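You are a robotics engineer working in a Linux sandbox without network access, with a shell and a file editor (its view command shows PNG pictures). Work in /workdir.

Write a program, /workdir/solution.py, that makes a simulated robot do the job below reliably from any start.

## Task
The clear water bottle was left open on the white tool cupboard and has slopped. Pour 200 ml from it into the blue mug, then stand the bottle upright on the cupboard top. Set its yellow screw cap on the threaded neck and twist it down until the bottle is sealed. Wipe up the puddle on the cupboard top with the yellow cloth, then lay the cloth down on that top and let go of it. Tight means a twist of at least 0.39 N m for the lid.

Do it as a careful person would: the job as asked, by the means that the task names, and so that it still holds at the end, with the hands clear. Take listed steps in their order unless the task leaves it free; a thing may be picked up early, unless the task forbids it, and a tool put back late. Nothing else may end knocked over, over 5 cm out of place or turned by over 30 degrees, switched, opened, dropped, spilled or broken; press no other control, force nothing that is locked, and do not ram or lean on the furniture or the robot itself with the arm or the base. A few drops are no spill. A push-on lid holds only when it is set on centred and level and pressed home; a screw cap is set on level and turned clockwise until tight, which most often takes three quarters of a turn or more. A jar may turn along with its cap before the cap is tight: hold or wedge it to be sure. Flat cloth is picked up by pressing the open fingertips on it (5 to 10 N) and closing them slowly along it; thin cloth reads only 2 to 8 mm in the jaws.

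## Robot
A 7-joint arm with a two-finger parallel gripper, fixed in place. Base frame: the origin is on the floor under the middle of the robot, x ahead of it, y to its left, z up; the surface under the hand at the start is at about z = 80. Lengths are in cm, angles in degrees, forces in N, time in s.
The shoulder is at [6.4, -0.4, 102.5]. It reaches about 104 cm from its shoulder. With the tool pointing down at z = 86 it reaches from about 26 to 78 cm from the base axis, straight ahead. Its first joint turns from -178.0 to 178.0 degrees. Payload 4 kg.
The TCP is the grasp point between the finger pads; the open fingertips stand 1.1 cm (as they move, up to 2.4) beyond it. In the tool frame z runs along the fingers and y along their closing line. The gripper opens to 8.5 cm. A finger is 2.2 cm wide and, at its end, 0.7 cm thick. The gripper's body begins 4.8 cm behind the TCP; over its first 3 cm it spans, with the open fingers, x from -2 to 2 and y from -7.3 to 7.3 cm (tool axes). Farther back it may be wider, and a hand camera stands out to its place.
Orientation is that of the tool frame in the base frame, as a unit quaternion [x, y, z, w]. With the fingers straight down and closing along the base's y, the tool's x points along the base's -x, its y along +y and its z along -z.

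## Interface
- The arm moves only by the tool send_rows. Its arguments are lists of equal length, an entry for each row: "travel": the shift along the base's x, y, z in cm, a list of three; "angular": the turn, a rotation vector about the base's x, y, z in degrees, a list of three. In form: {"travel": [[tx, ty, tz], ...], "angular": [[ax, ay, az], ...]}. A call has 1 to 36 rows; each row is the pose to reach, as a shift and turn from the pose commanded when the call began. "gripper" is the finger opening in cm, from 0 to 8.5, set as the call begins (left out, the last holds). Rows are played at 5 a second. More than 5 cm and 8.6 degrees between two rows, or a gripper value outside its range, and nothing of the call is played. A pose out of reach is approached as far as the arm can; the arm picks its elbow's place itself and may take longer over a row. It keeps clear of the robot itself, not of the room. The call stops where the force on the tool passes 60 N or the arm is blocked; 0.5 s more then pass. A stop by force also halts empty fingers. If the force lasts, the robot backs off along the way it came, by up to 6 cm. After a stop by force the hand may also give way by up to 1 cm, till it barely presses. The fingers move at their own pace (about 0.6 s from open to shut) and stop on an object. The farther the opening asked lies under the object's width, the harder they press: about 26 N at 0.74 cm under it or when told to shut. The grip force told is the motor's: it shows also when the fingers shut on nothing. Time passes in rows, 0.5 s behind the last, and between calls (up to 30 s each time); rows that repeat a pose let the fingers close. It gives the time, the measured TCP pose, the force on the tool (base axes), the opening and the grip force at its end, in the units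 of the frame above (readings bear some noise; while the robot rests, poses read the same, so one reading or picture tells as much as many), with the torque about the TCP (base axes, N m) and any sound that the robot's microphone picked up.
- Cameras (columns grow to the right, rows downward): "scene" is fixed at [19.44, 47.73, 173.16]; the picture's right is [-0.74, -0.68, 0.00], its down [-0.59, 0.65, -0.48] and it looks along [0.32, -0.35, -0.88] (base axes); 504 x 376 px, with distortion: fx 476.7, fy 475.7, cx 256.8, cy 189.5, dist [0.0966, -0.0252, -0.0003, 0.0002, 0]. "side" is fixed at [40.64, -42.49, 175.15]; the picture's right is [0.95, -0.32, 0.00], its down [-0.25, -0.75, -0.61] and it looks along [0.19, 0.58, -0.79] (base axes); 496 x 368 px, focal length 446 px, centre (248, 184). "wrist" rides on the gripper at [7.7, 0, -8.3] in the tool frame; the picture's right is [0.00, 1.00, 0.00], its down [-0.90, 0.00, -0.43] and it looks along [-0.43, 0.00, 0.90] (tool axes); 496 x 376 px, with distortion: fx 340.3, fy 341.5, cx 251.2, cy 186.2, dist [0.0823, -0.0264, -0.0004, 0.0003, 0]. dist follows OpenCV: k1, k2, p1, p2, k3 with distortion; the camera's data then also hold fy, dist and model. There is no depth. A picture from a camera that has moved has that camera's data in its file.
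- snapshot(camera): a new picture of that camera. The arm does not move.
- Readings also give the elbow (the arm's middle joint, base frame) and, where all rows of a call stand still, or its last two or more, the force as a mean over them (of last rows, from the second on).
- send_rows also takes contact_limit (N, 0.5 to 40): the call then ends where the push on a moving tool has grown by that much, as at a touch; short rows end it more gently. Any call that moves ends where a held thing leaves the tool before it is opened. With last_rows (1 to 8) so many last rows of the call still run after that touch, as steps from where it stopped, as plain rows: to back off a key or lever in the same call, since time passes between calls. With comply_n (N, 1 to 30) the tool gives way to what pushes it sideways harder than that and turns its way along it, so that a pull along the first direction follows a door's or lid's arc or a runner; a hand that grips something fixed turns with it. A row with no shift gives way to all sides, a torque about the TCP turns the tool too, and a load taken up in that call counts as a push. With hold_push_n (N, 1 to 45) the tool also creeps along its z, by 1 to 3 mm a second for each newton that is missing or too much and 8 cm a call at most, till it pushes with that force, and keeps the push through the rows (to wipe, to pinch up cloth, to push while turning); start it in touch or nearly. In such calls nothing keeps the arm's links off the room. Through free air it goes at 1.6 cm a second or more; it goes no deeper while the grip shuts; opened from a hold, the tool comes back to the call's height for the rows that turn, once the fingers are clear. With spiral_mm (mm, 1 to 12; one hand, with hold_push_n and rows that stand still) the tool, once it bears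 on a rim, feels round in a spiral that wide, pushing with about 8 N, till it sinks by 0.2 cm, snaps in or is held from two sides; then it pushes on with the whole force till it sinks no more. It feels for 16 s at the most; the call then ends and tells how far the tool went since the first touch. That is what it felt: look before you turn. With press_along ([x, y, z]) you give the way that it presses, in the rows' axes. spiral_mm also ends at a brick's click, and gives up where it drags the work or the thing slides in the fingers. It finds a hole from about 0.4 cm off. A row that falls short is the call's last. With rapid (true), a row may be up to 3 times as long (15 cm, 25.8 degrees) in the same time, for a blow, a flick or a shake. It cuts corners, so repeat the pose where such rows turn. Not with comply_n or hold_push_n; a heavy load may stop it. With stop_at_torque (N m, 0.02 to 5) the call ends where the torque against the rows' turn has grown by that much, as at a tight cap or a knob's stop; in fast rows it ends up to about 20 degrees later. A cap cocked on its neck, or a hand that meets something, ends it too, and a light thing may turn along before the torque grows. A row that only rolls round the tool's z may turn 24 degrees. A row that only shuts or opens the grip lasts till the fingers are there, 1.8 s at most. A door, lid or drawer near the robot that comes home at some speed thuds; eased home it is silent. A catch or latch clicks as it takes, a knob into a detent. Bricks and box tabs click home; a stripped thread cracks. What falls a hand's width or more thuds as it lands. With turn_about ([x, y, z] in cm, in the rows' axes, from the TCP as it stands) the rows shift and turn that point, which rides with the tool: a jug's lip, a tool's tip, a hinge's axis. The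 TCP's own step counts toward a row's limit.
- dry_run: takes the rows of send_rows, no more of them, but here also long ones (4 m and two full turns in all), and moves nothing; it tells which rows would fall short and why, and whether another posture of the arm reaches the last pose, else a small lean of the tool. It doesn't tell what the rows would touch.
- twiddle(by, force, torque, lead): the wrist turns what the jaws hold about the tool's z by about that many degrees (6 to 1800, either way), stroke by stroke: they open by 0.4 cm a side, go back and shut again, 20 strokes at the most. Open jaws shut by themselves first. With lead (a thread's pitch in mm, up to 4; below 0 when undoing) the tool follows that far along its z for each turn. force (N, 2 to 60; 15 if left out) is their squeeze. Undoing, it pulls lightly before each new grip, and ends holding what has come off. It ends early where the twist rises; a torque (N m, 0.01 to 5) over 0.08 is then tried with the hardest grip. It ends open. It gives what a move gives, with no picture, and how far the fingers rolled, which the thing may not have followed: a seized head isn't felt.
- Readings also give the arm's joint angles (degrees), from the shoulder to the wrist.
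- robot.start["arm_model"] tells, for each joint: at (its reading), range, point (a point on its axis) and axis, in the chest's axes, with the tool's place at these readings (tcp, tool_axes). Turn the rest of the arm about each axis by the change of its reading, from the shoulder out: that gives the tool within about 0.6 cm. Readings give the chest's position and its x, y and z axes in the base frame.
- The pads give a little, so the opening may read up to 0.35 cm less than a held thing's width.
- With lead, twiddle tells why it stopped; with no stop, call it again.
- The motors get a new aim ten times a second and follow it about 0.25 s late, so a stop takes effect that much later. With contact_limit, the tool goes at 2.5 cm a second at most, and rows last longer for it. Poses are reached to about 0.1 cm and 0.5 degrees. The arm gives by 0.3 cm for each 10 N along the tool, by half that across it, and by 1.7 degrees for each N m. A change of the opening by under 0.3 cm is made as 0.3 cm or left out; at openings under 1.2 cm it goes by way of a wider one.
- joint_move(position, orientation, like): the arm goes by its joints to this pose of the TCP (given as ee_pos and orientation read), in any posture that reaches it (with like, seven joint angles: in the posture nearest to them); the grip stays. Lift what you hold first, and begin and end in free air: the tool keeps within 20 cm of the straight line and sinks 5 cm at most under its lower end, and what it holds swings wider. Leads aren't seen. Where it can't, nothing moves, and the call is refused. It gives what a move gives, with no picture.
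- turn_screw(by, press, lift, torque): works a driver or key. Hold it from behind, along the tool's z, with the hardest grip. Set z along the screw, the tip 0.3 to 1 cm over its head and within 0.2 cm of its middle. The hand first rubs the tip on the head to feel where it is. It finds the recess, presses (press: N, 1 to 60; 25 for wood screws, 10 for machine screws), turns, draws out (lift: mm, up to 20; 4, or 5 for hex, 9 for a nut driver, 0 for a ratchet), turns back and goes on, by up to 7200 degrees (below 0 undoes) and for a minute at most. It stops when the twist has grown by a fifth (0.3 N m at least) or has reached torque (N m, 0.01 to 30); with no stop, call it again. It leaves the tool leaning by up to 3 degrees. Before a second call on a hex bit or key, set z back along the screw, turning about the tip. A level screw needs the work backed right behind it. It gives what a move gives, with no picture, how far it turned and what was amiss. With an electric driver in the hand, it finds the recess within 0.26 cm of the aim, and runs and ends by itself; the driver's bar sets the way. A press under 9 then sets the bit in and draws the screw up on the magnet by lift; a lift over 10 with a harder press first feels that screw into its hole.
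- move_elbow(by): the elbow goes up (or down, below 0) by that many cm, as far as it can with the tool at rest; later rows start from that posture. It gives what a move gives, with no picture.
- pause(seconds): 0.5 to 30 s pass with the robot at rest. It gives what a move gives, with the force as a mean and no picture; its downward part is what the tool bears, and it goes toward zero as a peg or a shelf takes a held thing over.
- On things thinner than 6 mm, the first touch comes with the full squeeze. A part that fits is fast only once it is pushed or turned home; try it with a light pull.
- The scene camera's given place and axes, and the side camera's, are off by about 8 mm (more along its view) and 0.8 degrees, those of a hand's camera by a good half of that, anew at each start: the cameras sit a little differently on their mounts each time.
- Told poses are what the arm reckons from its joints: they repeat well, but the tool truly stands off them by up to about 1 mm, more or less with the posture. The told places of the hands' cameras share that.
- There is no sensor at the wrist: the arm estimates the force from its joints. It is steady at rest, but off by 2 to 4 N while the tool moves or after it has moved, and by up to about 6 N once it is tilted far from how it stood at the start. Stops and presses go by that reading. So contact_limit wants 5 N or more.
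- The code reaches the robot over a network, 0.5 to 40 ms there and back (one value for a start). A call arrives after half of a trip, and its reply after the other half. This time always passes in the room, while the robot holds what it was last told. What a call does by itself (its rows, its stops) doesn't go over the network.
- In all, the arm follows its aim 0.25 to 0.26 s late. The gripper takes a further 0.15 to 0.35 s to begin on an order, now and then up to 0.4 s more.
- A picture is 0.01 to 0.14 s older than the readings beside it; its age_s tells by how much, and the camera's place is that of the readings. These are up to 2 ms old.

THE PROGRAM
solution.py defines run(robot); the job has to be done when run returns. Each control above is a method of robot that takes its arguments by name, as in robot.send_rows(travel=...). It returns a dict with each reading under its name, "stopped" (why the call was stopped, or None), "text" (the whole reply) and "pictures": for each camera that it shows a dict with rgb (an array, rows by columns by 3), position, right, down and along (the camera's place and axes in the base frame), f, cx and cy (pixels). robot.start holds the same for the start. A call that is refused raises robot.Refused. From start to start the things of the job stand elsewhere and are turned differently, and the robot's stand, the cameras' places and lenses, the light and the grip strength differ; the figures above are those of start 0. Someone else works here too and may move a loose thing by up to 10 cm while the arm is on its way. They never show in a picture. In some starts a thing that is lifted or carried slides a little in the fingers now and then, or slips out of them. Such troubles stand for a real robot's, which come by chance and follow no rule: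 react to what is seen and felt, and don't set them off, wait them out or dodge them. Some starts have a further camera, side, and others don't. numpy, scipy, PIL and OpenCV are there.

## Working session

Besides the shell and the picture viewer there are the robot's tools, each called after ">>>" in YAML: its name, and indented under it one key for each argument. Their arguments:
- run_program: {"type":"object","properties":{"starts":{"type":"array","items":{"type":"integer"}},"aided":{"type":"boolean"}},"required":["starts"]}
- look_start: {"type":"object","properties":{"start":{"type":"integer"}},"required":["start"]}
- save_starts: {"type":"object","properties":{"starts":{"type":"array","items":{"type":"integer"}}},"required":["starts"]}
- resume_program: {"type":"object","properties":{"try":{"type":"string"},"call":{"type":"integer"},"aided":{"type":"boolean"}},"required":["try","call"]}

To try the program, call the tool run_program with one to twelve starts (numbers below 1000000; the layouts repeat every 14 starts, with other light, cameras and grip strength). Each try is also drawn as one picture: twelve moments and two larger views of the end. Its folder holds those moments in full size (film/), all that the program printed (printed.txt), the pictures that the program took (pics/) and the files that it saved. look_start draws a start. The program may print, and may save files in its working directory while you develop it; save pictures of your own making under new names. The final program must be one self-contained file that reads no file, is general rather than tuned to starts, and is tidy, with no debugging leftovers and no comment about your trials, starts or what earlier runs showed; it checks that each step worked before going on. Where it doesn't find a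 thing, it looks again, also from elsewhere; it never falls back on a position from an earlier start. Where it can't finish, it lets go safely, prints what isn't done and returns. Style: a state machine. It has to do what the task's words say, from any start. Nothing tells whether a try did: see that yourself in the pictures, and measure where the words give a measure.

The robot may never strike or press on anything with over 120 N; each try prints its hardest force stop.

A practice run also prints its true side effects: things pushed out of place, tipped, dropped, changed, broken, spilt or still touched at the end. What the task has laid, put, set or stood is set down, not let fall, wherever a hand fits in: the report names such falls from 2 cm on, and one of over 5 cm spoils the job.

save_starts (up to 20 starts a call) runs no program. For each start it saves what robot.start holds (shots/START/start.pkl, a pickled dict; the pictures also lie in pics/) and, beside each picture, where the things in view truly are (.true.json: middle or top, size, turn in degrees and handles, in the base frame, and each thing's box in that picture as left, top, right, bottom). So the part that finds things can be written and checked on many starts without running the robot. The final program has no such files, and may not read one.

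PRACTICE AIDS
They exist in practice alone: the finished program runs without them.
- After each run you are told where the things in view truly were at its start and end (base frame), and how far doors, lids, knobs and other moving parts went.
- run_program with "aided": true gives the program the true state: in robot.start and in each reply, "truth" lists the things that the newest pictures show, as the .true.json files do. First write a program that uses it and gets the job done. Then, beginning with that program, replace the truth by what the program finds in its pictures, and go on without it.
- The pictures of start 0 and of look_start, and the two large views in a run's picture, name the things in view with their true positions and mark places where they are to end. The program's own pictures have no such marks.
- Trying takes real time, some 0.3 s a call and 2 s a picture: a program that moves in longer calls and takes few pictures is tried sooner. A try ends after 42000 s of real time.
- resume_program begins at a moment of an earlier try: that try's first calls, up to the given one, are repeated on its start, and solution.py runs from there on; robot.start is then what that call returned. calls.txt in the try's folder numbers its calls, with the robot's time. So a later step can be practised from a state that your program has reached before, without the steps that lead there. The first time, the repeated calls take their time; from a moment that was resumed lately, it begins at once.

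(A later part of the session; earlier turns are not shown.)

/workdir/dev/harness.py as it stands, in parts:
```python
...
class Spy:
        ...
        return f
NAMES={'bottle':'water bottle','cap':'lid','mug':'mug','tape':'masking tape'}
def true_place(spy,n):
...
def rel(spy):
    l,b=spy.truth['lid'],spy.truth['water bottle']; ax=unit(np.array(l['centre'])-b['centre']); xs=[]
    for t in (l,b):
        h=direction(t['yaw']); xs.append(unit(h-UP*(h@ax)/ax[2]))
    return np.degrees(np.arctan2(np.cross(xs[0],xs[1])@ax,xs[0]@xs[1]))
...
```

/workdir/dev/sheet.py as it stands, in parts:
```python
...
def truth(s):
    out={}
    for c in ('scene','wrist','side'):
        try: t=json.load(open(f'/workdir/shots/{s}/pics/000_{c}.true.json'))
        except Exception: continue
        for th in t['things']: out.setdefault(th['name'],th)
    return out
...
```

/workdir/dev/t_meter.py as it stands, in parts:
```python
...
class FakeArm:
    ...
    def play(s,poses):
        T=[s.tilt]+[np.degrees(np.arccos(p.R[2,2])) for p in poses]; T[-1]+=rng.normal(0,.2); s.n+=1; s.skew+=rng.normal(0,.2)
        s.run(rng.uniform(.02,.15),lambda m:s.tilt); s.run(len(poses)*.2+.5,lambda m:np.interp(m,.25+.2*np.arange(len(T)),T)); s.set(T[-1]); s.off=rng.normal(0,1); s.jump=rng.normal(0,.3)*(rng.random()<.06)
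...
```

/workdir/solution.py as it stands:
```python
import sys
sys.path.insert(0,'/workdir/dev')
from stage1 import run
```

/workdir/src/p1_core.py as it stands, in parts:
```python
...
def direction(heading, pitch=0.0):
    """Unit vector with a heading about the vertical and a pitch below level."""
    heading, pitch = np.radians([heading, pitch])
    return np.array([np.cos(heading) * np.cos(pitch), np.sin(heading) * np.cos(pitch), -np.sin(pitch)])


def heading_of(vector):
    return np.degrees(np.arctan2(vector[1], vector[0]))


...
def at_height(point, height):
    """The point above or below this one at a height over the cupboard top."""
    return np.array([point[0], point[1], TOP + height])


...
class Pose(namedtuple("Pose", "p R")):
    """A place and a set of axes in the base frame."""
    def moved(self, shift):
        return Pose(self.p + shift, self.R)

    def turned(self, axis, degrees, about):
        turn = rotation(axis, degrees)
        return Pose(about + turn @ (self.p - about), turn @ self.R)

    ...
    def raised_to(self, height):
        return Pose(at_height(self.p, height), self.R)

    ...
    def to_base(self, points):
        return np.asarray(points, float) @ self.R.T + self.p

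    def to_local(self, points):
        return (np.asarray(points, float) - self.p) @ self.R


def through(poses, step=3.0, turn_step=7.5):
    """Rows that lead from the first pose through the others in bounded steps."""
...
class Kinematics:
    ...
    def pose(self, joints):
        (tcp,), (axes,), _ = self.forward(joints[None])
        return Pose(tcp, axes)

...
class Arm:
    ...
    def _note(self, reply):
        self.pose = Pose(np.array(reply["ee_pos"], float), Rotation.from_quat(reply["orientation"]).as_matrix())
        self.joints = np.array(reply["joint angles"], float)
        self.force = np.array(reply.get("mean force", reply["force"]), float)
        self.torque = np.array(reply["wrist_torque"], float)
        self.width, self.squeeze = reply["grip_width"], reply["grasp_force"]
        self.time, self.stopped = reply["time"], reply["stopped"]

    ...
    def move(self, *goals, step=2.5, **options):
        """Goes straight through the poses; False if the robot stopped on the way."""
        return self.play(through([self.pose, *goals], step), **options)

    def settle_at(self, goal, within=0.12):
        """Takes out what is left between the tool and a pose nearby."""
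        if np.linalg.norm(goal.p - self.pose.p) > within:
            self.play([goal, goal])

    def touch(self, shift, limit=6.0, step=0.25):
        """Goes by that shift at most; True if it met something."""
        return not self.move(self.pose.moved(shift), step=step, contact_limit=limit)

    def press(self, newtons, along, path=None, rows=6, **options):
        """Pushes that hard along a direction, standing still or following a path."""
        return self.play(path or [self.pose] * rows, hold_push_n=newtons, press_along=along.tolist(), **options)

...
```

```bash
cd /workdir && cat dev/use.sh; cat > dev/exp_hook.py <<'EOF'
from harness import *
def run(robot):
    spy=Spy(robot); arm=Arm(spy)
    lid=np.array(spy.truth['lid']['centre']); in_hand=arm.pose.to_local(lid-0.65*UP)
    R0=arm.pose.R; heading=heading_of(R0[:,2]); fw=direction(heading); side=np.cross(UP,fw)
    def over(p,h): return Pose(at_height(p,h)-R0@in_hand,R0)
    def report(tag):
        l,b=spy.truth['lid'],spy.truth['water bottle']
        print(tag,'lid',l['centre'],l['tilt'],'bottle',b['centre'],b['tilt'],'under %.2f'%(arm.pose.to_base(in_hand)[2]-TOP),'F',arm.force,arm.stopped)
    def hook(neck,tilt=18,depth=0.45,push=0.4):
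        level=over(neck,BOTTLE_HEIGHT-depth).moved(push*fw)
        edge=level.to_base(in_hand)-1.4*fw
        tilted=level.turned(side,-tilt,edge)
        behind=tilted.moved(-1.8*fw)
        arm.move(behind.moved(1.5*UP),behind,behind,step=1.0)
        arm.play([*through([behind,tilted],0.3),tilted,*arc(tilted,side,tilt,edge,3.0),level,over(neck,BOTTLE_HEIGHT-depth)])
    for a,b in [(0,0),(0.35,0),(-0.35,0),(0,0.35),(0,-0.35),(0.35,0.35),(-0.35,-0.35),(0,0.55),(-0.55,0),(0.55,0),(0,-0.55)]:
        neck=np.array(spy.truth['water bottle']['centre'])+a*fw+b*side
        hook(neck); report('hook %s %s'%(a,b))
        arm.touch(-1.5*UP,step=0.15); arm.press(8,-UP); report('   pressed')
        arm.move(arm.pose.moved(2.5*UP),step=1.0)
    # spiral
    neck=np.array(spy.truth['water bottle']['centre'])+0.25*side
    near=over(neck,BOTTLE_HEIGHT+0.5); arm.move(near,near); arm.touch(-1.5*UP,step=0.15); report('rim')
    r=spy.send_rows(travel=[[0,0,0]]*6,angular=[[0,0,0]]*6,hold_push_n=8,press_along=[0,0,-1],spiral_mm=4); arm._note(r); print(r['text'][:600]); report('spiral')
EOF
sh dev/use.sh exp_hook; cat solution.py
```

```text
printf "import sys\nsys.path.insert(0,'/workdir/dev')\nfrom $1 import run\n" > /workdir/solution.py
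import sys
sys.path.insert(0,'/workdir/dev')
from exp_hook import run
```

>>> resume_program:
  try: "042_start20"
  call: 88
  aided: true

```text
start 20: the program ran to its end; ended at 273 s after 58 calls; force stops 0; side effects: water bottle/cap is still touched; cleaning cloth was laid on the spill, not wiped over it; picture: runs/043_start20/film.png
truly, at the start (base frame, cm): water bottle middle [61.9, 21.5, 90.6], turned 62.0 degrees; mug middle [53.3, 30.9, 84.7], turned -69.0 degrees; tool cupboard top top [64.8, 4.0, 80.0], turned -45.0 degrees; microfibre cloth middle [42.5, 15.9, 80.3], its own corners [[58.9, 15.7, 80.5], [43.4, 31.9, 80.3], [27.0, 16.3, 80.4], [42.4, 0.1, 80.3]], 100% lying open; top left parts cabinet drawer middle [72.5, 11.1, 103.4], slid to 0.0 (shut 0.0, open 12.5); middle left parts cabinet drawer middle [72.5, 11.1, 93.7], slid to 0.0 (shut 0.0, open 12.5); nut middle [71.7, 8.6, 91.3], turned -110.0 degrees; lid middle [58.7, 3.5, 80.6], turned 135.0 degrees; top second parts cabinet drawer middle [79.4, 4.2, 103.4], slid to 0.0 (shut 0.0, open 12.5); middle second parts cabinet drawer middle [79.4, 4.2, 93.7], slid to 0.0 (shut 0.0, open 12.5); bottom left parts cabinet drawer middle [72.5, 11.1, 84.0], slid to 0.0 (shut 0.0, open 12.5); washer middle [78.6, 1.7, 91.0], turned -110.0 degrees; nut middle [71.7, 8.6, 81.6], turned -110.0 degrees; top third parts cabinet drawer middle [86.2, -2.6, 103.4], slid to 0.0 (shut 0.0, open 12.5); bottom second parts cabinet drawer middle [79.4, 4.2, 84.0], slid to 0.0 (shut 0.0, open 12.5)
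truly, at the end (base frame, cm): water bottle middle [54.7, 15.6, 91.0], turned 76.0 degrees; mug middle [53.3, 30.9, 84.7], turned -69.0 degrees; tool cupboard top top [64.8, 4.0, 80.0], turned -45.0 degrees; microfibre cloth middle [42.5, 15.7, 80.3], its own corners [[58.7, 15.2, 80.7], [43.7, 31.6, 80.3], [26.9, 16.5, 80.4], [42.0, 0.0, 80.3]], 100% lying open; lid middle [55.2, 16.1, 101.6], turned 96.0 degrees; top left parts cabinet drawer middle [72.5, 11.1, 103.4], slid to 0.0 (shut 0.0, open 12.5); middle left parts cabinet drawer middle [72.5, 11.1, 93.7], slid to 0.0 (shut 0.0, open 12.5); bottom left parts cabinet drawer middle [72.5, 11.1, 84.0], slid to 0.0 (shut 0.0, open 12.5); top second parts cabinet drawer middle [79.4, 4.2, 103.4], slid to 0.0 (shut 0.0, open 12.5); middle second parts cabinet drawer middle [79.4, 4.2, 93.7], slid to 0.0 (shut 0.0, open 12.5); washer middle [78.6, 1.7, 91.0], turned -110.0 degrees; bottom second parts cabinet drawer middle [79.4, 4.2, 84.0], slid to 0.0 (shut 0.0, open 12.5); washer middle [78.6, 1.7, 81.3], turned -110.0 degrees; top third parts cabinet drawer middle [86.2, -2.6, 103.4], slid to 0.0 (shut 0.0, open 12.5); middle third parts cabinet drawer middle [86.2, -2.6, 93.7], slid to 0.0 (shut 0.0, open 12.5); angle bracket middle [86.3, -2.5, 93.9], turned -135.0 degrees
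truly, parts that move: top left parts cabinet drawer slides from 0 (shut) to 125 (open) mm: 0 at the start, 0 to 0 on the way, 0 at the end; middle left parts cabinet drawer slides from 0 (shut) to 125 (open) mm: 0 at the start, 0 to 0 on the way, 0 at the end; top second parts cabinet drawer slides from 0 (shut) to 125 (open) mm: 0 at the start, 0 to 0 on the way, 0 at the end; middle second parts cabinet drawer slides from 0 (shut) to 125 (open) mm: 0 at the start, 0 to 0 on the way, 0 at the end; bottom left parts cabinet drawer slides from 0 (shut) to 125 (open) mm: 0 at the start, 0 to 0 on the way, 0 at the end; top third parts cabinet drawer slides from 0 (shut) to 125 (open) mm: 0 at the start, 0 to 0 on the way, 0 at the end; bottom second parts cabinet drawer slides from 0 (shut) to 125 (open) mm: 0 at the start, 0 to 0 on the way, 0 at the end; middle third parts cabinet drawer slides from 0 (shut) to 125 (open) mm: 0 at the start, 0 to 0 on the way, 0 at the end
.5, 21.4, 101.6] 4 bottle [58.2, 20.8, 91.0] 4 under 20.99 F [-1.  -0.5 -2.5] None
   pressed lid [58.6, 21.4, 101.4] 4 bottle [58.2, 20.8, 90.8] 4 under 20.75 F [-0.12 -1.59  5.1 ] None
hook 0 -0.35 lid [58.5, 20.6, 101.5] 5 bottle [57.9, 19.9, 90.9] 5 under 20.91 F [-0.5 -1.2 -0.8] None
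   pressed lid [58.5, 20.6, 101.4] 4 bottle [58.0, 19.9, 90.8] 5 under 20.77 F [-0.68 -1.71  4.81] None
hook 0.35 0.35 lid [57.9, 20.4, 101.5] 5 bottle [57.4, 19.7, 90.9] 5 under 20.85 F [ 0.4 -0.9 -2.2] None
   pressed lid [58.0, 20.4, 101.4] 5 bottle [57.4, 19.7, 90.8] 5 under 20.78 F [-0.72 -1.19  5.05] None
hook -0.35 -0.35 lid [57.5, 19.1, 101.6] 5 bottle [56.9, 18.3, 91.0] 5 under 20.95 F [ 0.4 -0.3 -1.7] None
   pressed lid [57.6, 19.2, 101.4] 6 bottle [56.9, 18.4, 90.8] 6 under 20.80 F [-0.26 -1.22  4.33] None
hook 0 0.55 lid [56.4, 18.7, 101.6] 6 bottle [55.7, 17.8, 91.0] 6 under 20.95 F [ 1.  -0.1 -0.9] None
   pressed lid [56.6, 18.8, 101.5] 6 bottle [55.8, 17.8, 90.9] 7 under 20.81 F [-0.68 -1.03  4.82] None
hook -0.55 0 lid [55.5, 17.4, 101.6] 4 bottle [55.1, 16.9, 91.0] 4 under 20.97 F [ 0.5 -0.2  1.1] None
   pressed lid [55.5, 17.4, 101.5] 4 bottle [55.0, 16.9, 90.9] 4 under 20.89 F [-0.45 -0.23  4.62] None
hook 0.55 0 lid [55.4, 17.2, 101.7] 2 bottle [55.2, 16.8, 91.0] 2 under 21.01 F [ 1.1 -0.9  0.2] None
   pressed lid [55.4, 17.2, 101.6] 2 bottle [55.2, 16.9, 90.9] 2 under 20.91 F [-0.45 -0.86  4.71] None
hook 0 -0.55 lid [55.6, 16.3, 101.6] 3 bottle [55.3, 15.9, 90.9] 3 under 20.91 F [-0.1 -0.9 -0.3] None
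   pressed lid [55.6, 16.4, 101.4] 3 bottle [55.3, 16.0, 90.8] 3 under 20.75 F [-0.41 -0.29  4.73] None
rim lid [55.1, 16.1, 101.7] 4 bottle [54.7, 15.6, 91.0] 3 under 21.00 F [-0.3 -0.5  1.1] stopped in row 10: the force on the tool changed by as much as was asked; the commanded pose now lies on the row's line, as far along as the tool got
time: 272.5
ee_pos: [54.68, 15.44, 103.68]
orientation: [0.892, 0.416, 0.162, -0.076]
force: [1.4, -1.3, 6.2]
mean force: [-0.41, -0.67, 6.09]
wrist_torque: [0.4, 0.09, -0.01]
grip_width: 3.13
grasp_force: 17.2
joint angles: [9.0, 17.4, -0.6, 91.2, -15.8, 56.6, 47.5]
elbow: [18.5, 1.39, 142.6]
joints allow a turn about the tool's z of: [260.0, -190.0]
the tool went since the first touch: [0.08, -0.03, -0.06]
chest position: [-0.01, 0.01, 102.49]
chest axes: [[1.0, 0.0, 0.0001], [0.0, 1.0, 0.0], [-0.0001, 0.0, 1.0]]
spiral lid [55.2, 16.1, 101.6] 4 bottle [54.7, 15.6, 91.0] 4 under 20.91 F [-0.41 -0.67  6.09] None
```

```bash
cd /workdir && head -12 runs/043_start20/printed.txt; head -110 runs/043_start20/calls.txt | tail -24 | cut -c1-250
```

```text
hook 0 0 lid [59.6, 22.4, 101.5] 2 bottle [59.4, 22.1, 90.9] 2 under 20.87 F [ 0.3 -0.1 -2.8] None
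   pressed lid [59.6, 22.4, 101.4] 2 bottle [59.4, 22.1, 90.7] 2 under 20.74 F [-0.63 -0.76  4.62] None
hook 0.35 0 lid [59.7, 22.4, 101.5] 3 bottle [59.4, 22.0, 90.8] 3 under 20.84 F [ 0.4  0.1 -1.9] None
   pressed lid [59.7, 22.4, 101.4] 3 bottle [59.4, 22.0, 90.7] 3 under 20.75 F [-0.26 -1.26  4.66] None
hook -0.35 0 lid [59.2, 21.7, 101.5] 3 bottle [58.8, 21.2, 90.8] 3 under 20.85 F [ 0.  -1.4 -1.3] None
   pressed lid [59.2, 21.7, 101.4] 3 bottle [58.9, 21.2, 90.8] 3 under 20.77 F [-0.43 -1.56  4.77] None
hook 0 0.35 lid [58.5, 21.4, 101.6] 4 bottle [58.2, 20.8, 91.0] 4 under 20.99 F [-1.  -0.5 -2.5] None
   pressed lid [58.6, 21.4, 101.4] 4 bottle [58.2, 20.8, 90.8] 4 under 20.75 F [-0.12 -1.59  5.1 ] None
hook 0 -0.35 lid [58.5, 20.6, 101.5] 5 bottle [57.9, 19.9, 90.9] 5 under 20.91 F [-0.5 -1.2 -0.8] None
   pressed lid [58.5, 20.6, 101.4] 4 bottle [58.0, 19.9, 90.8] 5 under 20.77 F [-0.68 -1.71  4.81] None
hook 0.35 0.35 lid [57.9, 20.4, 101.5] 5 bottle [57.4, 19.7, 90.9] 5 under 20.85 F [ 0.4 -0.9 -2.2] None
   pressed lid [58.0, 20.4, 101.4] 5 bottle [57.4, 19.7, 90.8] 5 under 20.78 F [-0.72 -1.19  5.05] None
87 142.5 s send_rows
88 145.4 s send_rows
89 147.1 s send_rows
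90 150.7 s send_rows
91 152.1 s send_rows
92 153.8 s send_rows
93 154.9 s send_rows
94 156.6 s send_rows
95 160.1 s send_rows
96 161.6 s send_rows
97 163.3 s send_rows
98 164.4 s send_rows
99 166.3 s send_rows
100 169.8 s send_rows
101 171.5 s send_rows
102 173.2 s send_rows
103 174.3 s send_rows
104 176.0 s send_rows
105 179.5 s send_rows
106 181.1 s send_rows
107 182.8 s send_rows
108 183.9 s send_rows
109 185.8 s send_rows
110 189.3 s send_rows
```

View /workdir/runs/043_start20/film.png

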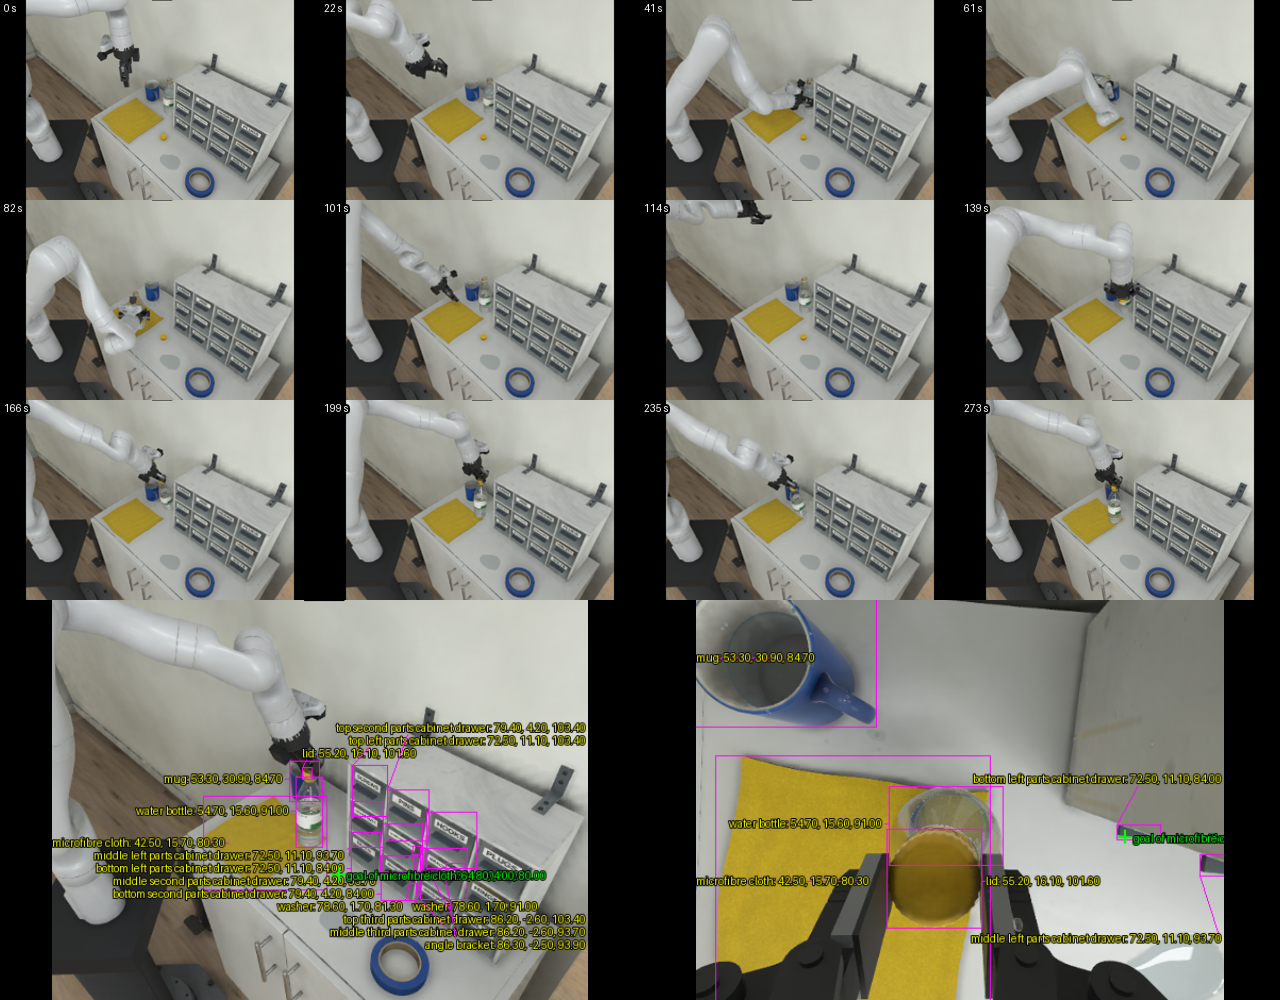

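```bash
cd /workdir && cat > dev/exp_hook.py <<'EOF'
from harness import *
def run(robot):
    spy=Spy(robot); arm=Arm(spy)
    lid=np.array(spy.truth['lid']['centre']); in_hand=arm.pose.to_local(lid-0.65*UP)
    R0=arm.pose.R; heading=heading_of(R0[:,2]); fw=direction(heading); side=np.cross(UP,fw)
    b0=np.array(spy.truth['water bottle']['centre']); B=np.array([fw,side,UP])
    def over(p,h): return Pose(at_height(p,h)-R0@in_hand,R0)
    def report(tag):
        l,b=spy.truth['lid'],spy.truth['water bottle']
        print(tag,'lid',B@(l['centre']-b0),l['tilt'],'bot',B@(b['centre']-b0),b['tilt'],'F',B@arm.force,'rel %.0f'%rel(spy))
    def hook(neck,tilt=18,depth=0.45,push=0.4):
        level=over(neck,BOTTLE_HEIGHT-depth).moved(push*fw)
        edge=level.to_base(in_hand)-1.4*fw
        tilted=level.turned(side,-tilt,edge)
        behind=tilted.moved(-1.8*fw)
        arm.move(behind.moved(1.5*UP),behind,behind,step=1.0); report('behind')
        for p in through([behind,tilted],0.3): arm.play([p,p]); report('slide')
        for p in arc(tilted,side,tilt,edge,3.0): arm.play([p,p]); report('right')
        arm.play([over(neck,BOTTLE_HEIGHT-depth)]*2); report('centre')
    hook(b0+0.4*side)
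    arm.touch(-1.5*UP,step=0.15); arm.press(8,-UP); report('pressed')
    ax=arm.pose.to_base(in_hand)
    arm.play(arc(arm.pose,UP,40,ax)); report('ccw')
    arm.move(arm.pose.moved(2*UP),step=0.5); report('lifted')
EOF
```

```text
(no output)
```

>>> resume_program:
  try: "042_start20"
  call: 88
  aided: true

```text
start 20: the program ran to its end; ended at 165 s after 18 calls; force stops 0; side effects: water bottle/cap is still touched; picture: runs/044_start20/film.png
truly, at the start (base frame, cm): water bottle middle [61.9, 21.5, 90.6], turned 62.0 degrees; mug middle [53.3, 30.9, 84.7], turned -69.0 degrees; tool cupboard top top [64.8, 4.0, 80.0], turned -45.0 degrees; microfibre cloth middle [42.5, 15.9, 80.3], its own corners [[58.9, 15.7, 80.5], [43.4, 31.9, 80.3], [27.0, 16.3, 80.4], [42.4, 0.1, 80.3]], 100% lying open; top left parts cabinet drawer middle [72.5, 11.1, 103.4], slid to 0.0 (shut 0.0, open 12.5); middle left parts cabinet drawer middle [72.5, 11.1, 93.7], slid to 0.0 (shut 0.0, open 12.5); nut middle [71.7, 8.6, 91.3], turned -110.0 degrees; lid middle [58.7, 3.5, 80.6], turned 135.0 degrees; top second parts cabinet drawer middle [79.4, 4.2, 103.4], slid to 0.0 (shut 0.0, open 12.5); middle second parts cabinet drawer middle [79.4, 4.2, 93.7], slid to 0.0 (shut 0.0, open 12.5); bottom left parts cabinet drawer middle [72.5, 11.1, 84.0], slid to 0.0 (shut 0.0, open 12.5); washer middle [78.6, 1.7, 91.0], turned -110.0 degrees; nut middle [71.7, 8.6, 81.6], turned -110.0 degrees; top third parts cabinet drawer middle [86.2, -2.6, 103.4], slid to 0.0 (shut 0.0, open 12.5); bottom second parts cabinet drawer middle [79.4, 4.2, 84.0], slid to 0.0 (shut 0.0, open 12.5)
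truly, at the end (base frame, cm): water bottle middle [59.4, 22.3, 92.2], turned 111.0 degrees; mug middle [53.3, 30.9, 84.7], turned -69.0 degrees; tool cupboard top top [64.8, 4.0, 80.0], turned -45.0 degrees; microfibre cloth middle [42.5, 15.9, 80.3], its own corners [[58.9, 15.7, 80.5], [43.4, 31.9, 80.3], [27.0, 16.3, 80.4], [42.4, 0.1, 80.3]], 100% lying open; lid middle [59.4, 22.6, 102.8], turned 135.0 degrees; top left parts cabinet drawer middle [72.5, 11.1, 103.4], slid to 0.0 (shut 0.0, open 12.5); middle left parts cabinet drawer middle [72.5, 11.1, 93.7], slid to 0.0 (shut 0.0, open 12.5); top second parts cabinet drawer middle [79.4, 4.2, 103.4], slid to 0.0 (shut 0.0, open 12.5); bottom left parts cabinet drawer middle [72.5, 11.1, 84.0], slid to 0.0 (shut 0.0, open 12.5); middle second parts cabinet drawer middle [79.4, 4.2, 93.7], slid to 0.0 (shut 0.0, open 12.5); washer middle [78.6, 1.7, 91.0], turned -110.0 degrees; bottom second parts cabinet drawer middle [79.4, 4.2, 84.0], slid to 0.0 (shut 0.0, open 12.5); top third parts cabinet drawer middle [86.2, -2.6, 103.4], slid to 0.0 (shut 0.0, open 12.5); washer middle [78.6, 1.7, 81.3], turned -110.0 degrees; middle third parts cabinet drawer middle [86.2, -2.6, 93.7], slid to 0.0 (shut 0.0, open 12.5); angle bracket middle [86.3, -2.5, 93.9], turned -135.0 degrees
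truly, parts that move: top left parts cabinet drawer slides from 0 (shut) to 125 (open) mm: 0 at the start, 0 to 0 on the way, 0 at the end; middle left parts cabinet drawer slides from 0 (shut) to 125 (open) mm: 0 at the start, 0 to 0 on the way, 0 at the end; top second parts cabinet drawer slides from 0 (shut) to 125 (open) mm: 0 at the start, 0 to 0 on the way, 0 at the end; middle second parts cabinet drawer slides from 0 (shut) to 125 (open) mm: 0 at the start, 0 to 0 on the way, 0 at the end; bottom left parts cabinet drawer slides from 0 (shut) to 125 (open) mm: 0 at the start, 0 to 0 on the way, 0 at the end; top third parts cabinet drawer slides from 0 (shut) to 125 (open) mm: 0 at the start, 0 to 0 on the way, 0 at the end; bottom second parts cabinet drawer slides from 0 (shut) to 125 (open) mm: 0 at the start, 0 to 0 on the way, 0 at the end; middle third parts cabinet drawer slides from 0 (shut) to 125 (open) mm: 0 at the start, 0 to 0 on the way, 0 at the end
behind lid [-1.68  0.28 11.1 ] 16 bot [1.24 0.4  0.9 ] 16 F [-0.34 -0.68 -2.2 ] rel -20
slide lid [-1.32  0.32 11.2 ] 16 bot [1.58 0.3  0.9 ] 16 F [-1.24 -1.32 -2.3 ] rel -20
slide lid [-1.1   0.37 11.2 ] 16 bot [1.8  0.35 1.  ] 16 F [-0.7  -0.72 -2.  ] rel -20
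slide lid [-0.82  0.35 11.1 ] 16 bot [2.08 0.33 0.9 ] 16 F [-0.41 -2.45 -2.6 ] rel -21
slide lid [-0.54  0.33 11.2 ] 16 bot [2.44 0.37 1.  ] 16 F [-0.85 -0.85 -2.6 ] rel -20
slide lid [-0.18  0.37 11.2 ] 15 bot [2.65 0.28 0.9 ] 15 F [-1.14 -0.97 -2.  ] rel -21
slide lid [ 0.03  0.42 11.1 ] 15 bot [2.86 0.34 0.9 ] 15 F [-1.28 -1.74 -2.3 ] rel -21
right lid [ 0.18  0.41 11.1 ] 13 bot [2.44 0.37 0.7 ] 13 F [ 0.  -1.7 -2.3] rel -20
right lid [ 0.24  0.34 11.  ] 9 bot [1.88 0.42 0.5 ] 9 F [-1.12 -0.69 -2.5 ] rel -20
right lid [ 0.3   0.26 11.  ] 6 bot [1.37 0.24 0.4 ] 6 F [-0.69 -0.58 -2.1 ] rel -21
right lid [ 0.32  0.4  10.9 ] 3 bot [0.8  0.29 0.3 ] 3 F [-1.48 -0.73 -2.1 ] rel -20
right lid [ 0.46  0.39 10.9 ] 0 bot [0.38 0.32 0.2 ] 0 F [-0.56 -0.74 -2.8 ] rel -21
right lid [ 0.32  0.4  10.8 ] 3 bot [-0.18  0.37  0.2 ] 3 F [-0.19 -1.47 -1.9 ] rel -21
centre lid [-0.04  0.36 10.7 ] 3 bot [-0.54  0.33  0.1 ] 3 F [-1.15 -1.11 -1.6 ] rel -21
pressed lid [ 0.02  0.28 10.7 ] 3 bot [-0.48  0.25  0.  ] 3 F [-1.16 -0.54  4.78] rel -21
ccw lid [ 0.01  0.14 10.7 ] 2 bot [-0.16 -0.27  0.  ] 2 F [-0.13 -1.55  7.  ] rel -24
lifted lid [ 0.02  0.28 12.1 ] 2 bot [-0.21  0.09  1.5 ] 2 F [-0.39 -0.46 -2.  ] rel -24
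```

```bash
cd /workdir && cat > dev/exp_hook.py <<'EOF'
from harness import *
def run(robot):
    spy=Spy(robot); arm=Arm(spy)
    lid=np.array(spy.truth['lid']['centre']); in_hand=arm.pose.to_local(lid-0.65*UP)
    R0=arm.pose.R; heading=heading_of(R0[:,2]); fw=direction(heading); side=np.cross(UP,fw)
    b0=np.array(spy.truth['water bottle']['centre']); B=np.array([fw,side,UP])
    def over(p,h): return Pose(at_height(p,h)-R0@in_hand,R0)
    def report(tag):
        l,b=spy.truth['lid'],spy.truth['water bottle']
        print(tag,'lid',B@(l['centre']-b0),l['tilt'],'bot',B@(b['centre']-b0),b['tilt'],'F',B@arm.force,'rel %.0f'%rel(spy))
    report('start'); print(in_hand)
    neck,tilt,depth,push=b0+0.4*side,18,0.45,0.4
    level=over(neck,BOTTLE_HEIGHT-depth).moved(push*fw)
    edge=level.to_base(in_hand)-1.4*fw
    tilted=level.turned(side,-tilt,edge)
    behind=tilted.moved(-1.8*fw)
    for p in through([arm.pose,behind.moved(1.5*UP)],1.0): arm.play([p,p]); report('up')
    for p in through([arm.pose,behind],0.25): arm.play([p,p]); report('down')
EOF
```

```text
(no output)
```

>>> resume_program:
  try: "042_start20"
  call: 88
  aided: true

```text
start 20: the program ran to its end; ended at 155 s after 10 calls; force stops 0; side effects: water bottle/cap is still touched; picture: runs/045_start20/film.png
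truly, at the start (base frame, cm): water bottle middle [61.9, 21.5, 90.6], turned 62.0 degrees; mug middle [53.3, 30.9, 84.7], turned -69.0 degrees; tool cupboard top top [64.8, 4.0, 80.0], turned -45.0 degrees; microfibre cloth middle [42.5, 15.9, 80.3], its own corners [[58.9, 15.7, 80.5], [43.4, 31.9, 80.3], [27.0, 16.3, 80.4], [42.4, 0.1, 80.3]], 100% lying open; top left parts cabinet drawer middle [72.5, 11.1, 103.4], slid to 0.0 (shut 0.0, open 12.5); middle left parts cabinet drawer middle [72.5, 11.1, 93.7], slid to 0.0 (shut 0.0, open 12.5); nut middle [71.7, 8.6, 91.3], turned -110.0 degrees; lid middle [58.7, 3.5, 80.6], turned 135.0 degrees; top second parts cabinet drawer middle [79.4, 4.2, 103.4], slid to 0.0 (shut 0.0, open 12.5); middle second parts cabinet drawer middle [79.4, 4.2, 93.7], slid to 0.0 (shut 0.0, open 12.5); bottom left parts cabinet drawer middle [72.5, 11.1, 84.0], slid to 0.0 (shut 0.0, open 12.5); washer middle [78.6, 1.7, 91.0], turned -110.0 degrees; nut middle [71.7, 8.6, 81.6], turned -110.0 degrees; top third parts cabinet drawer middle [86.2, -2.6, 103.4], slid to 0.0 (shut 0.0, open 12.5); bottom second parts cabinet drawer middle [79.4, 4.2, 84.0], slid to 0.0 (shut 0.0, open 12.5)
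truly, at the end (base frame, cm): water bottle middle [60.1, 23.4, 91.6], turned 75.0 degrees; mug middle [53.3, 30.9, 84.7], turned -69.0 degrees; tool cupboard top top [64.8, 4.0, 80.0], turned -45.0 degrees; microfibre cloth middle [42.5, 15.9, 80.3], its own corners [[58.9, 15.7, 80.5], [43.4, 31.9, 80.3], [27.0, 16.3, 80.4], [42.4, 0.1, 80.3]], 100% lying open; lid middle [58.2, 21.3, 101.8], turned 96.0 degrees; top left parts cabinet drawer middle [72.5, 11.1, 103.4], slid to 0.0 (shut 0.0, open 12.5); middle left parts cabinet drawer middle [72.5, 11.1, 93.7], slid to 0.0 (shut 0.0, open 12.5); bottom left parts cabinet drawer middle [72.5, 11.1, 84.0], slid to 0.0 (shut 0.0, open 12.5); top second parts cabinet drawer middle [79.4, 4.2, 103.4], slid to 0.0 (shut 0.0, open 12.5); middle second parts cabinet drawer middle [79.4, 4.2, 93.7], slid to 0.0 (shut 0.0, open 12.5); washer middle [78.6, 1.7, 91.0], turned -110.0 degrees; bottom second parts cabinet drawer middle [79.4, 4.2, 84.0], slid to 0.0 (shut 0.0, open 12.5); washer middle [78.6, 1.7, 81.3], turned -110.0 degrees; top third parts cabinet drawer middle [86.2, -2.6, 103.4], slid to 0.0 (shut 0.0, open 12.5); middle third parts cabinet drawer middle [86.2, -2.6, 93.7], slid to 0.0 (shut 0.0, open 12.5); angle bracket middle [86.3, -2.5, 93.9], turned -135.0 degrees
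truly, parts that move: top left parts cabinet drawer slides from 0 (shut) to 125 (open) mm: 0 at the start, 0 to 0 on the way, 0 at the end; middle left parts cabinet drawer slides from 0 (shut) to 125 (open) mm: 0 at the start, 0 to 0 on the way, 0 at the end; top second parts cabinet drawer slides from 0 (shut) to 125 (open) mm: 0 at the start, 0 to 0 on the way, 0 at the end; middle second parts cabinet drawer slides from 0 (shut) to 125 (open) mm: 0 at the start, 0 to 0 on the way, 0 at the end; bottom left parts cabinet drawer slides from 0 (shut) to 125 (open) mm: 0 at the start, 0 to 0 on the way, 0 at the end; top third parts cabinet drawer slides from 0 (shut) to 125 (open) mm: 0 at the start, 0 to 0 on the way, 0 at the end; bottom second parts cabinet drawer slides from 0 (shut) to 125 (open) mm: 0 at the start, 0 to 0 on the way, 0 at the end; middle third parts cabinet drawer slides from 0 (shut) to 125 (open) mm: 0 at the start, 0 to 0 on the way, 0 at the end
start lid [ 0.   0.  10.6] 0 bot [0. 0. 0.] 0 F [-0.86 -0.07  0.4 ] rel -21
[-0.21 -0.01  2.88]
up lid [-0.56  0.05 11.2 ] 5 bot [0.43 0.11 0.6 ] 5 F [-1.38 -1.31 -2.7 ] rel -20
up lid [-1.12  0.23 12.  ] 11 bot [0.94 0.28 1.5 ] 11 F [-0.07 -1.77 -2.9 ] rel -20
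up lid [-1.67  0.42 12.7 ] 16 bot [1.31 0.46 2.5 ] 16 F [-0.21  0.09 -2.9 ] rel -21
down lid [-1.67  0.42 12.5 ] 16 bot [1.24 0.4  2.2 ] 16 F [-0.14 -0.91 -2.3 ] rel -21
down lid [-1.67  0.42 12.3 ] 16 bot [1.24 0.4  2.  ] 16 F [ 0.26 -2.01 -2.1 ] rel -21
down lid [-1.67  0.42 12.1 ] 16 bot [1.24 0.4  1.9 ] 16 F [ 0.83 -1.13 -2.7 ] rel -21
down lid [-1.67  0.42 11.9 ] 16 bot [1.38 0.39 1.7 ] 16 F [-0.83 -1.49 -2.3 ] rel -21
down lid [-1.74  0.35 11.6 ] 16 bot [1.1  0.41 1.3 ] 15 F [-0.75 -1.43 -2.3 ] rel -21
down lid [-1.67  0.42 11.4 ] 16 bot [1.24 0.4  1.1 ] 16 F [ 0.17 -1.43 -2.4 ] rel -21
down lid [-1.74  0.35 11.1 ] 16 bot [1.09 0.27 0.9 ] 15 F [-0.91 -0.78 -2.5 ] rel -21
```

```bash
cd /workdir && sed -n 84,92p runs/042_start20/calls.txt; cat > dev/exp_hook.py <<'EOF'
from harness import *
def run(robot):
    spy=Spy(robot); arm=Arm(spy)
    lid=np.array(spy.truth['lid']['centre']); in_hand=arm.pose.to_local(lid-0.65*UP)
    R0=arm.pose.R; heading=heading_of(R0[:,2]); fw=direction(heading); side=np.cross(UP,fw)
    b0=np.array(spy.truth['water bottle']['centre']); B=np.array([fw,side,UP])
    def over(p,h): return Pose(at_height(p,h)-R0@in_hand,R0)
    def report(tag):
        l,b=spy.truth['lid'],spy.truth['water bottle']
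        print(tag,'lid',B@(l['centre']-b0),l['tilt'],'bot',B@(b['centre']-b0),b['tilt'],'F',B@arm.force,'rel %.0f'%rel(spy))
    def hook(neck,tilt=18,depth=0.45,push=0.4):
        level=over(neck,BOTTLE_HEIGHT-depth).moved(push*fw)
        edge=level.to_base(in_hand)-1.4*fw
        tilted=level.turned(side,-tilt,edge)
        behind=tilted.moved(-1.8*fw)
        arm.move(behind.moved(1.5*UP),behind,behind,step=1.0); report('behind')
        for p in through([behind,tilted],0.3): arm.play([p,p]); report('slide')
        for p in arc(tilted,side,tilt,edge,3.0): arm.play([p,p]); report('right')
        arm.play([over(neck,BOTTLE_HEIGHT-depth)]*2); report('centre')
    report('start')
    hook(b0+0.4*side)
    arm.touch(-1.5*UP,step=0.15); arm.press(8,-UP); report('pressed')
    arm.move(arm.pose.moved(2*UP),step=0.5); report('lifted')
EOF
```

```text
84 141.3 s send_rows
85 143.3 s send_rows
86 143.3 s snapshot
87 145.1 s send_rows
88 147.4 s send_rows
89 149.1 s send_rows
90 149.8 s send_rows
91 150.7 s send_rows
92 150.7 s snapshot
```

>>> resume_program:
  try: "042_start20"
  call: 87
  aided: true

```text
start 20: the program ran to its end; ended at 161 s after 17 calls; force stops 0; side effects: water bottle/cap is still touched; picture: runs/046_start20/film.png
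truly, at the start (base frame, cm): water bottle middle [61.9, 21.5, 90.6], turned 62.0 degrees; mug middle [53.3, 30.9, 84.7], turned -69.0 degrees; tool cupboard top top [64.8, 4.0, 80.0], turned -45.0 degrees; microfibre cloth middle [42.5, 15.9, 80.3], its own corners [[58.9, 15.7, 80.5], [43.4, 31.9, 80.3], [27.0, 16.3, 80.4], [42.4, 0.1, 80.3]], 100% lying open; top left parts cabinet drawer middle [72.5, 11.1, 103.4], slid to 0.0 (shut 0.0, open 12.5); middle left parts cabinet drawer middle [72.5, 11.1, 93.7], slid to 0.0 (shut 0.0, open 12.5); nut middle [71.7, 8.6, 91.3], turned -110.0 degrees; lid middle [58.7, 3.5, 80.6], turned 135.0 degrees; top second parts cabinet drawer middle [79.4, 4.2, 103.4], slid to 0.0 (shut 0.0, open 12.5); middle second parts cabinet drawer middle [79.4, 4.2, 93.7], slid to 0.0 (shut 0.0, open 12.5); bottom left parts cabinet drawer middle [72.5, 11.1, 84.0], slid to 0.0 (shut 0.0, open 12.5); washer middle [78.6, 1.7, 91.0], turned -110.0 degrees; nut middle [71.7, 8.6, 81.6], turned -110.0 degrees; top third parts cabinet drawer middle [86.2, -2.6, 103.4], slid to 0.0 (shut 0.0, open 12.5); bottom second parts cabinet drawer middle [79.4, 4.2, 84.0], slid to 0.0 (shut 0.0, open 12.5)
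truly, at the end (base frame, cm): water bottle middle [59.9, 22.8, 90.7], turned 76.0 degrees; mug middle [53.3, 30.9, 84.7], turned -69.0 degrees; tool cupboard top top [64.8, 4.0, 80.0], turned -45.0 degrees; microfibre cloth middle [42.5, 15.9, 80.3], its own corners [[58.9, 15.7, 80.5], [43.4, 31.9, 80.3], [27.0, 16.3, 80.4], [42.4, 0.1, 80.3]], 100% lying open; lid middle [59.4, 22.7, 102.8], turned 104.0 degrees; top left parts cabinet drawer middle [72.5, 11.1, 103.4], slid to 0.0 (shut 0.0, open 12.5); middle left parts cabinet drawer middle [72.5, 11.1, 93.7], slid to 0.0 (shut 0.0, open 12.5); bottom left parts cabinet drawer middle [72.5, 11.1, 84.0], slid to 0.0 (shut 0.0, open 12.5); top second parts cabinet drawer middle [79.4, 4.2, 103.4], slid to 0.0 (shut 0.0, open 12.5); middle second parts cabinet drawer middle [79.4, 4.2, 93.7], slid to 0.0 (shut 0.0, open 12.5); washer middle [78.6, 1.7, 91.0], turned -110.0 degrees; bottom second parts cabinet drawer middle [79.4, 4.2, 84.0], slid to 0.0 (shut 0.0, open 12.5); washer middle [78.6, 1.7, 81.3], turned -110.0 degrees; top third parts cabinet drawer middle [86.2, -2.6, 103.4], slid to 0.0 (shut 0.0, open 12.5); middle third parts cabinet drawer middle [86.2, -2.6, 93.7], slid to 0.0 (shut 0.0, open 12.5); angle bracket middle [86.3, -2.5, 93.9], turned -135.0 degrees
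truly, parts that move: top left parts cabinet drawer slides from 0 (shut) to 125 (open) mm: 0 at the start, 0 to 0 on the way, 0 at the end; middle left parts cabinet drawer slides from 0 (shut) to 125 (open) mm: 0 at the start, 0 to 0 on the way, 0 at the end; top second parts cabinet drawer slides from 0 (shut) to 125 (open) mm: 0 at the start, 0 to 0 on the way, 0 at the end; middle second parts cabinet drawer slides from 0 (shut) to 125 (open) mm: 0 at the start, 0 to 0 on the way, 0 at the end; bottom left parts cabinet drawer slides from 0 (shut) to 125 (open) mm: 0 at the start, 0 to 0 on the way, 0 at the end; top third parts cabinet drawer slides from 0 (shut) to 125 (open) mm: 0 at the start, 0 to 0 on the way, 0 at the end; bottom second parts cabinet drawer slides from 0 (shut) to 125 (open) mm: 0 at the start, 0 to 0 on the way, 0 at the end; middle third parts cabinet drawer slides from 0 (shut) to 125 (open) mm: 0 at the start, 0 to 0 on the way, 0 at the end
start lid [ 0.06 -0.08 11.9 ] 0 bot [0. 0. 0.] 0 F [-0.37 -1.1  -1.8 ] rel -19
behind lid [-1.59  0.48 11.3 ] 18 bot [0. 0. 0.] 0 F [-1.09 -2.11 -0.4 ] rel -21
slide lid [-1.39  0.4  11.3 ] 19 bot [0. 0. 0.] 0 F [-1.58 -1.08  0.  ] rel -20
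slide lid [-1.03  0.44 11.3 ] 18 bot [0.  0.  0.1] 0 F [-0.05 -1.49  1.3 ] rel -20
slide lid [-0.75  0.42 11.3 ] 18 bot [ 0.14 -0.01  0.1 ] 1 F [-0.19 -0.55  2.  ] rel -20
slide lid [-0.45  0.53 11.4 ] 18 bot [0.29 0.12 0.1 ] 2 F [-1.15 -1.11  3.  ] rel -20
slide lid [-0.18  0.37 11.4 ] 18 bot [0.43 0.11 0.1 ] 2 F [-1.39 -1.45  5.8 ] rel -21
slide lid [ 0.18  0.41 11.4 ] 18 bot [0.72 0.08 0.2 ] 4 F [-1.15 -2.82  5.8 ] rel -20
right lid [ 0.18  0.41 11.4 ] 15 bot [0.72 0.08 0.2 ] 4 F [-0.65 -1.08  7.7 ] rel -20
right lid [ 0.32  0.4  11.4 ] 12 bot [0.72 0.08 0.2 ] 4 F [-2.19 -1.6  11.7 ] rel -20
right lid [ 0.24  0.34 11.4 ] 10 bot [0.72 0.08 0.2 ] 4 F [-1.97 -2.47 14.6 ] rel -19
right lid [ 0.47  0.53 11.2 ] 20 bot [0.79 0.15 0.2 ] 5 F [-0.95 -2.12 14.2 ] rel -21
right lid [ 0.39  0.46 10.9 ] 39 bot [0.87 0.21 0.2 ] 5 F [-2.05 -0.83 11.1 ] rel -25
right lid [ 0.54  0.59 10.8 ] 44 bot [0.94 0.28 0.2 ] 5 F [-1.46 -0.45  7.4 ] rel -26
centre lid [ 0.19  0.55 10.8 ] 45 bot [0.73 0.23 0.2 ] 4 F [-1.68 -0.64  2.4 ] rel -27
pressed lid [ 0.25  0.48 10.7 ] 49 bot [0.87 0.21 0.2 ] 4 F [-1.91 -0.56  6.29] rel -28
lifted lid [ 0.18  0.41 12.2 ] 48 bot [0.58 0.1  0.1 ] 3 F [-0.44 -1.03 -1.  ] rel -28
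```

```bash
cd /workdir && cat > dev/exp_hop.py <<'EOF'
from harness import *
def run(robot):
    spy=Spy(robot); arm=Arm(spy)
    lid=np.array(spy.truth['lid']['centre']); in_hand=arm.pose.to_local(lid-0.65*UP)
    R0=arm.pose.R; heading=heading_of(R0[:,2]); fw=direction(heading); side=np.cross(UP,fw)
    b0=np.array(spy.truth['water bottle']['centre']); B=np.array([fw,side,UP])
    def over(p,h): return Pose(at_height(p,h)-R0@in_hand,R0)
    pts=sorted([(a,b) for a in np.arange(-0.3,0.31,0.1) for b in np.arange(-0.3,0.31,0.1) if np.hypot(a,b)<0.37],key=lambda p:-np.hypot(*p))
    out=open('hops.txt','w')
    for a,b in pts:
        near=over(b0+a*fw+b*side,BOTTLE_HEIGHT+0.35)
        arm.play([arm.pose.raised_to(near.height),near,near]); arm.settle_at(near,0.05)
        u0=B@(arm.pose.to_base(in_hand)-b0); bz=spy.truth['water bottle']['centre'][2]
        hit=arm.touch(-0.75*UP,step=0.15,limit=5)
        l,bb=spy.truth['lid'],spy.truth['water bottle']; u=B@(arm.pose.to_base(in_hand)-b0)
        print('aim %.1f %.1f'%(a,b),'above',u0[:2],bz,'at',u[:2],'h %.2f'%(u[2]+b0[2]-80),hit,'lid',B@(l['centre']-b0),l['tilt'],'bot',B@(bb['centre']-b0),bb['tilt'],'F %.1f'%arm.force[2],file=out,flush=True)
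        if bz>90.85: break
EOF
sh dev/use.sh exp_hop
```

```text
(no output)
```

>>> resume_program:
  try: "042_start20"
  call: 87
  aided: true

```text
start 20: the program ran to its end; ended at 300 s after 125 calls; force stops 0; side effects: water bottle/cap is still touched; picture: runs/047_start20/film.png
truly, at the start (base frame, cm): water bottle middle [61.9, 21.5, 90.6], turned 62.0 degrees; mug middle [53.3, 30.9, 84.7], turned -69.0 degrees; tool cupboard top top [64.8, 4.0, 80.0], turned -45.0 degrees; microfibre cloth middle [42.5, 15.9, 80.3], its own corners [[58.9, 15.7, 80.5], [43.4, 31.9, 80.3], [27.0, 16.3, 80.4], [42.4, 0.1, 80.3]], 100% lying open; top left parts cabinet drawer middle [72.5, 11.1, 103.4], slid to 0.0 (shut 0.0, open 12.5); middle left parts cabinet drawer middle [72.5, 11.1, 93.7], slid to 0.0 (shut 0.0, open 12.5); nut middle [71.7, 8.6, 91.3], turned -110.0 degrees; lid middle [58.7, 3.5, 80.6], turned 135.0 degrees; top second parts cabinet drawer middle [79.4, 4.2, 103.4], slid to 0.0 (shut 0.0, open 12.5); middle second parts cabinet drawer middle [79.4, 4.2, 93.7], slid to 0.0 (shut 0.0, open 12.5); bottom left parts cabinet drawer middle [72.5, 11.1, 84.0], slid to 0.0 (shut 0.0, open 12.5); washer middle [78.6, 1.7, 91.0], turned -110.0 degrees; nut middle [71.7, 8.6, 81.6], turned -110.0 degrees; top third parts cabinet drawer middle [86.2, -2.6, 103.4], slid to 0.0 (shut 0.0, open 12.5); bottom second parts cabinet drawer middle [79.4, 4.2, 84.0], slid to 0.0 (shut 0.0, open 12.5)
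truly, at the end (base frame, cm): water bottle middle [59.2, 21.8, 91.0], turned 75.0 degrees; mug middle [53.3, 30.9, 84.7], turned -69.0 degrees; tool cupboard top top [64.8, 4.0, 80.0], turned -45.0 degrees; microfibre cloth middle [42.5, 15.9, 80.3], its own corners [[58.9, 15.7, 80.5], [43.4, 31.9, 80.3], [27.0, 16.3, 80.4], [42.4, 0.1, 80.3]], 100% lying open; lid middle [59.6, 22.2, 101.7], turned 95.0 degrees; top left parts cabinet drawer middle [72.5, 11.1, 103.4], slid to 0.0 (shut 0.0, open 12.5); middle left parts cabinet drawer middle [72.5, 11.1, 93.7], slid to 0.0 (shut 0.0, open 12.5); bottom left parts cabinet drawer middle [72.5, 11.1, 84.0], slid to 0.0 (shut 0.0, open 12.5); top second parts cabinet drawer middle [79.4, 4.2, 103.4], slid to 0.0 (shut 0.0, open 12.5); middle second parts cabinet drawer middle [79.4, 4.2, 93.7], slid to 0.0 (shut 0.0, open 12.5); washer middle [78.6, 1.7, 91.0], turned -110.0 degrees; bottom second parts cabinet drawer middle [79.4, 4.2, 84.0], slid to 0.0 (shut 0.0, open 12.5); washer middle [78.6, 1.7, 81.3], turned -110.0 degrees; top third parts cabinet drawer middle [86.2, -2.6, 103.4], slid to 0.0 (shut 0.0, open 12.5); middle third parts cabinet drawer middle [86.2, -2.6, 93.7], slid to 0.0 (shut 0.0, open 12.5); angle bracket middle [86.3, -2.5, 93.9], turned -135.0 degrees
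truly, parts that move: top left parts cabinet drawer slides from 0 (shut) to 125 (open) mm: 0 at the start, 0 to 0 on the way, 0 at the end; middle left parts cabinet drawer slides from 0 (shut) to 125 (open) mm: 0 at the start, 0 to 0 on the way, 0 at the end; top second parts cabinet drawer slides from 0 (shut) to 125 (open) mm: 0 at the start, 0 to 0 on the way, 0 at the end; middle second parts cabinet drawer slides from 0 (shut) to 125 (open) mm: 0 at the start, 0 to 0 on the way, 0 at the end; bottom left parts cabinet drawer slides from 0 (shut) to 125 (open) mm: 0 at the start, 0 to 0 on the way, 0 at the end; top third parts cabinet drawer slides from 0 (shut) to 125 (open) mm: 0 at the start, 0 to 0 on the way, 0 at the end; bottom second parts cabinet drawer slides from 0 (shut) to 125 (open) mm: 0 at the start, 0 to 0 on the way, 0 at the end; middle third parts cabinet drawer slides from 0 (shut) to 125 (open) mm: 0 at the start, 0 to 0 on the way, 0 at the end
```

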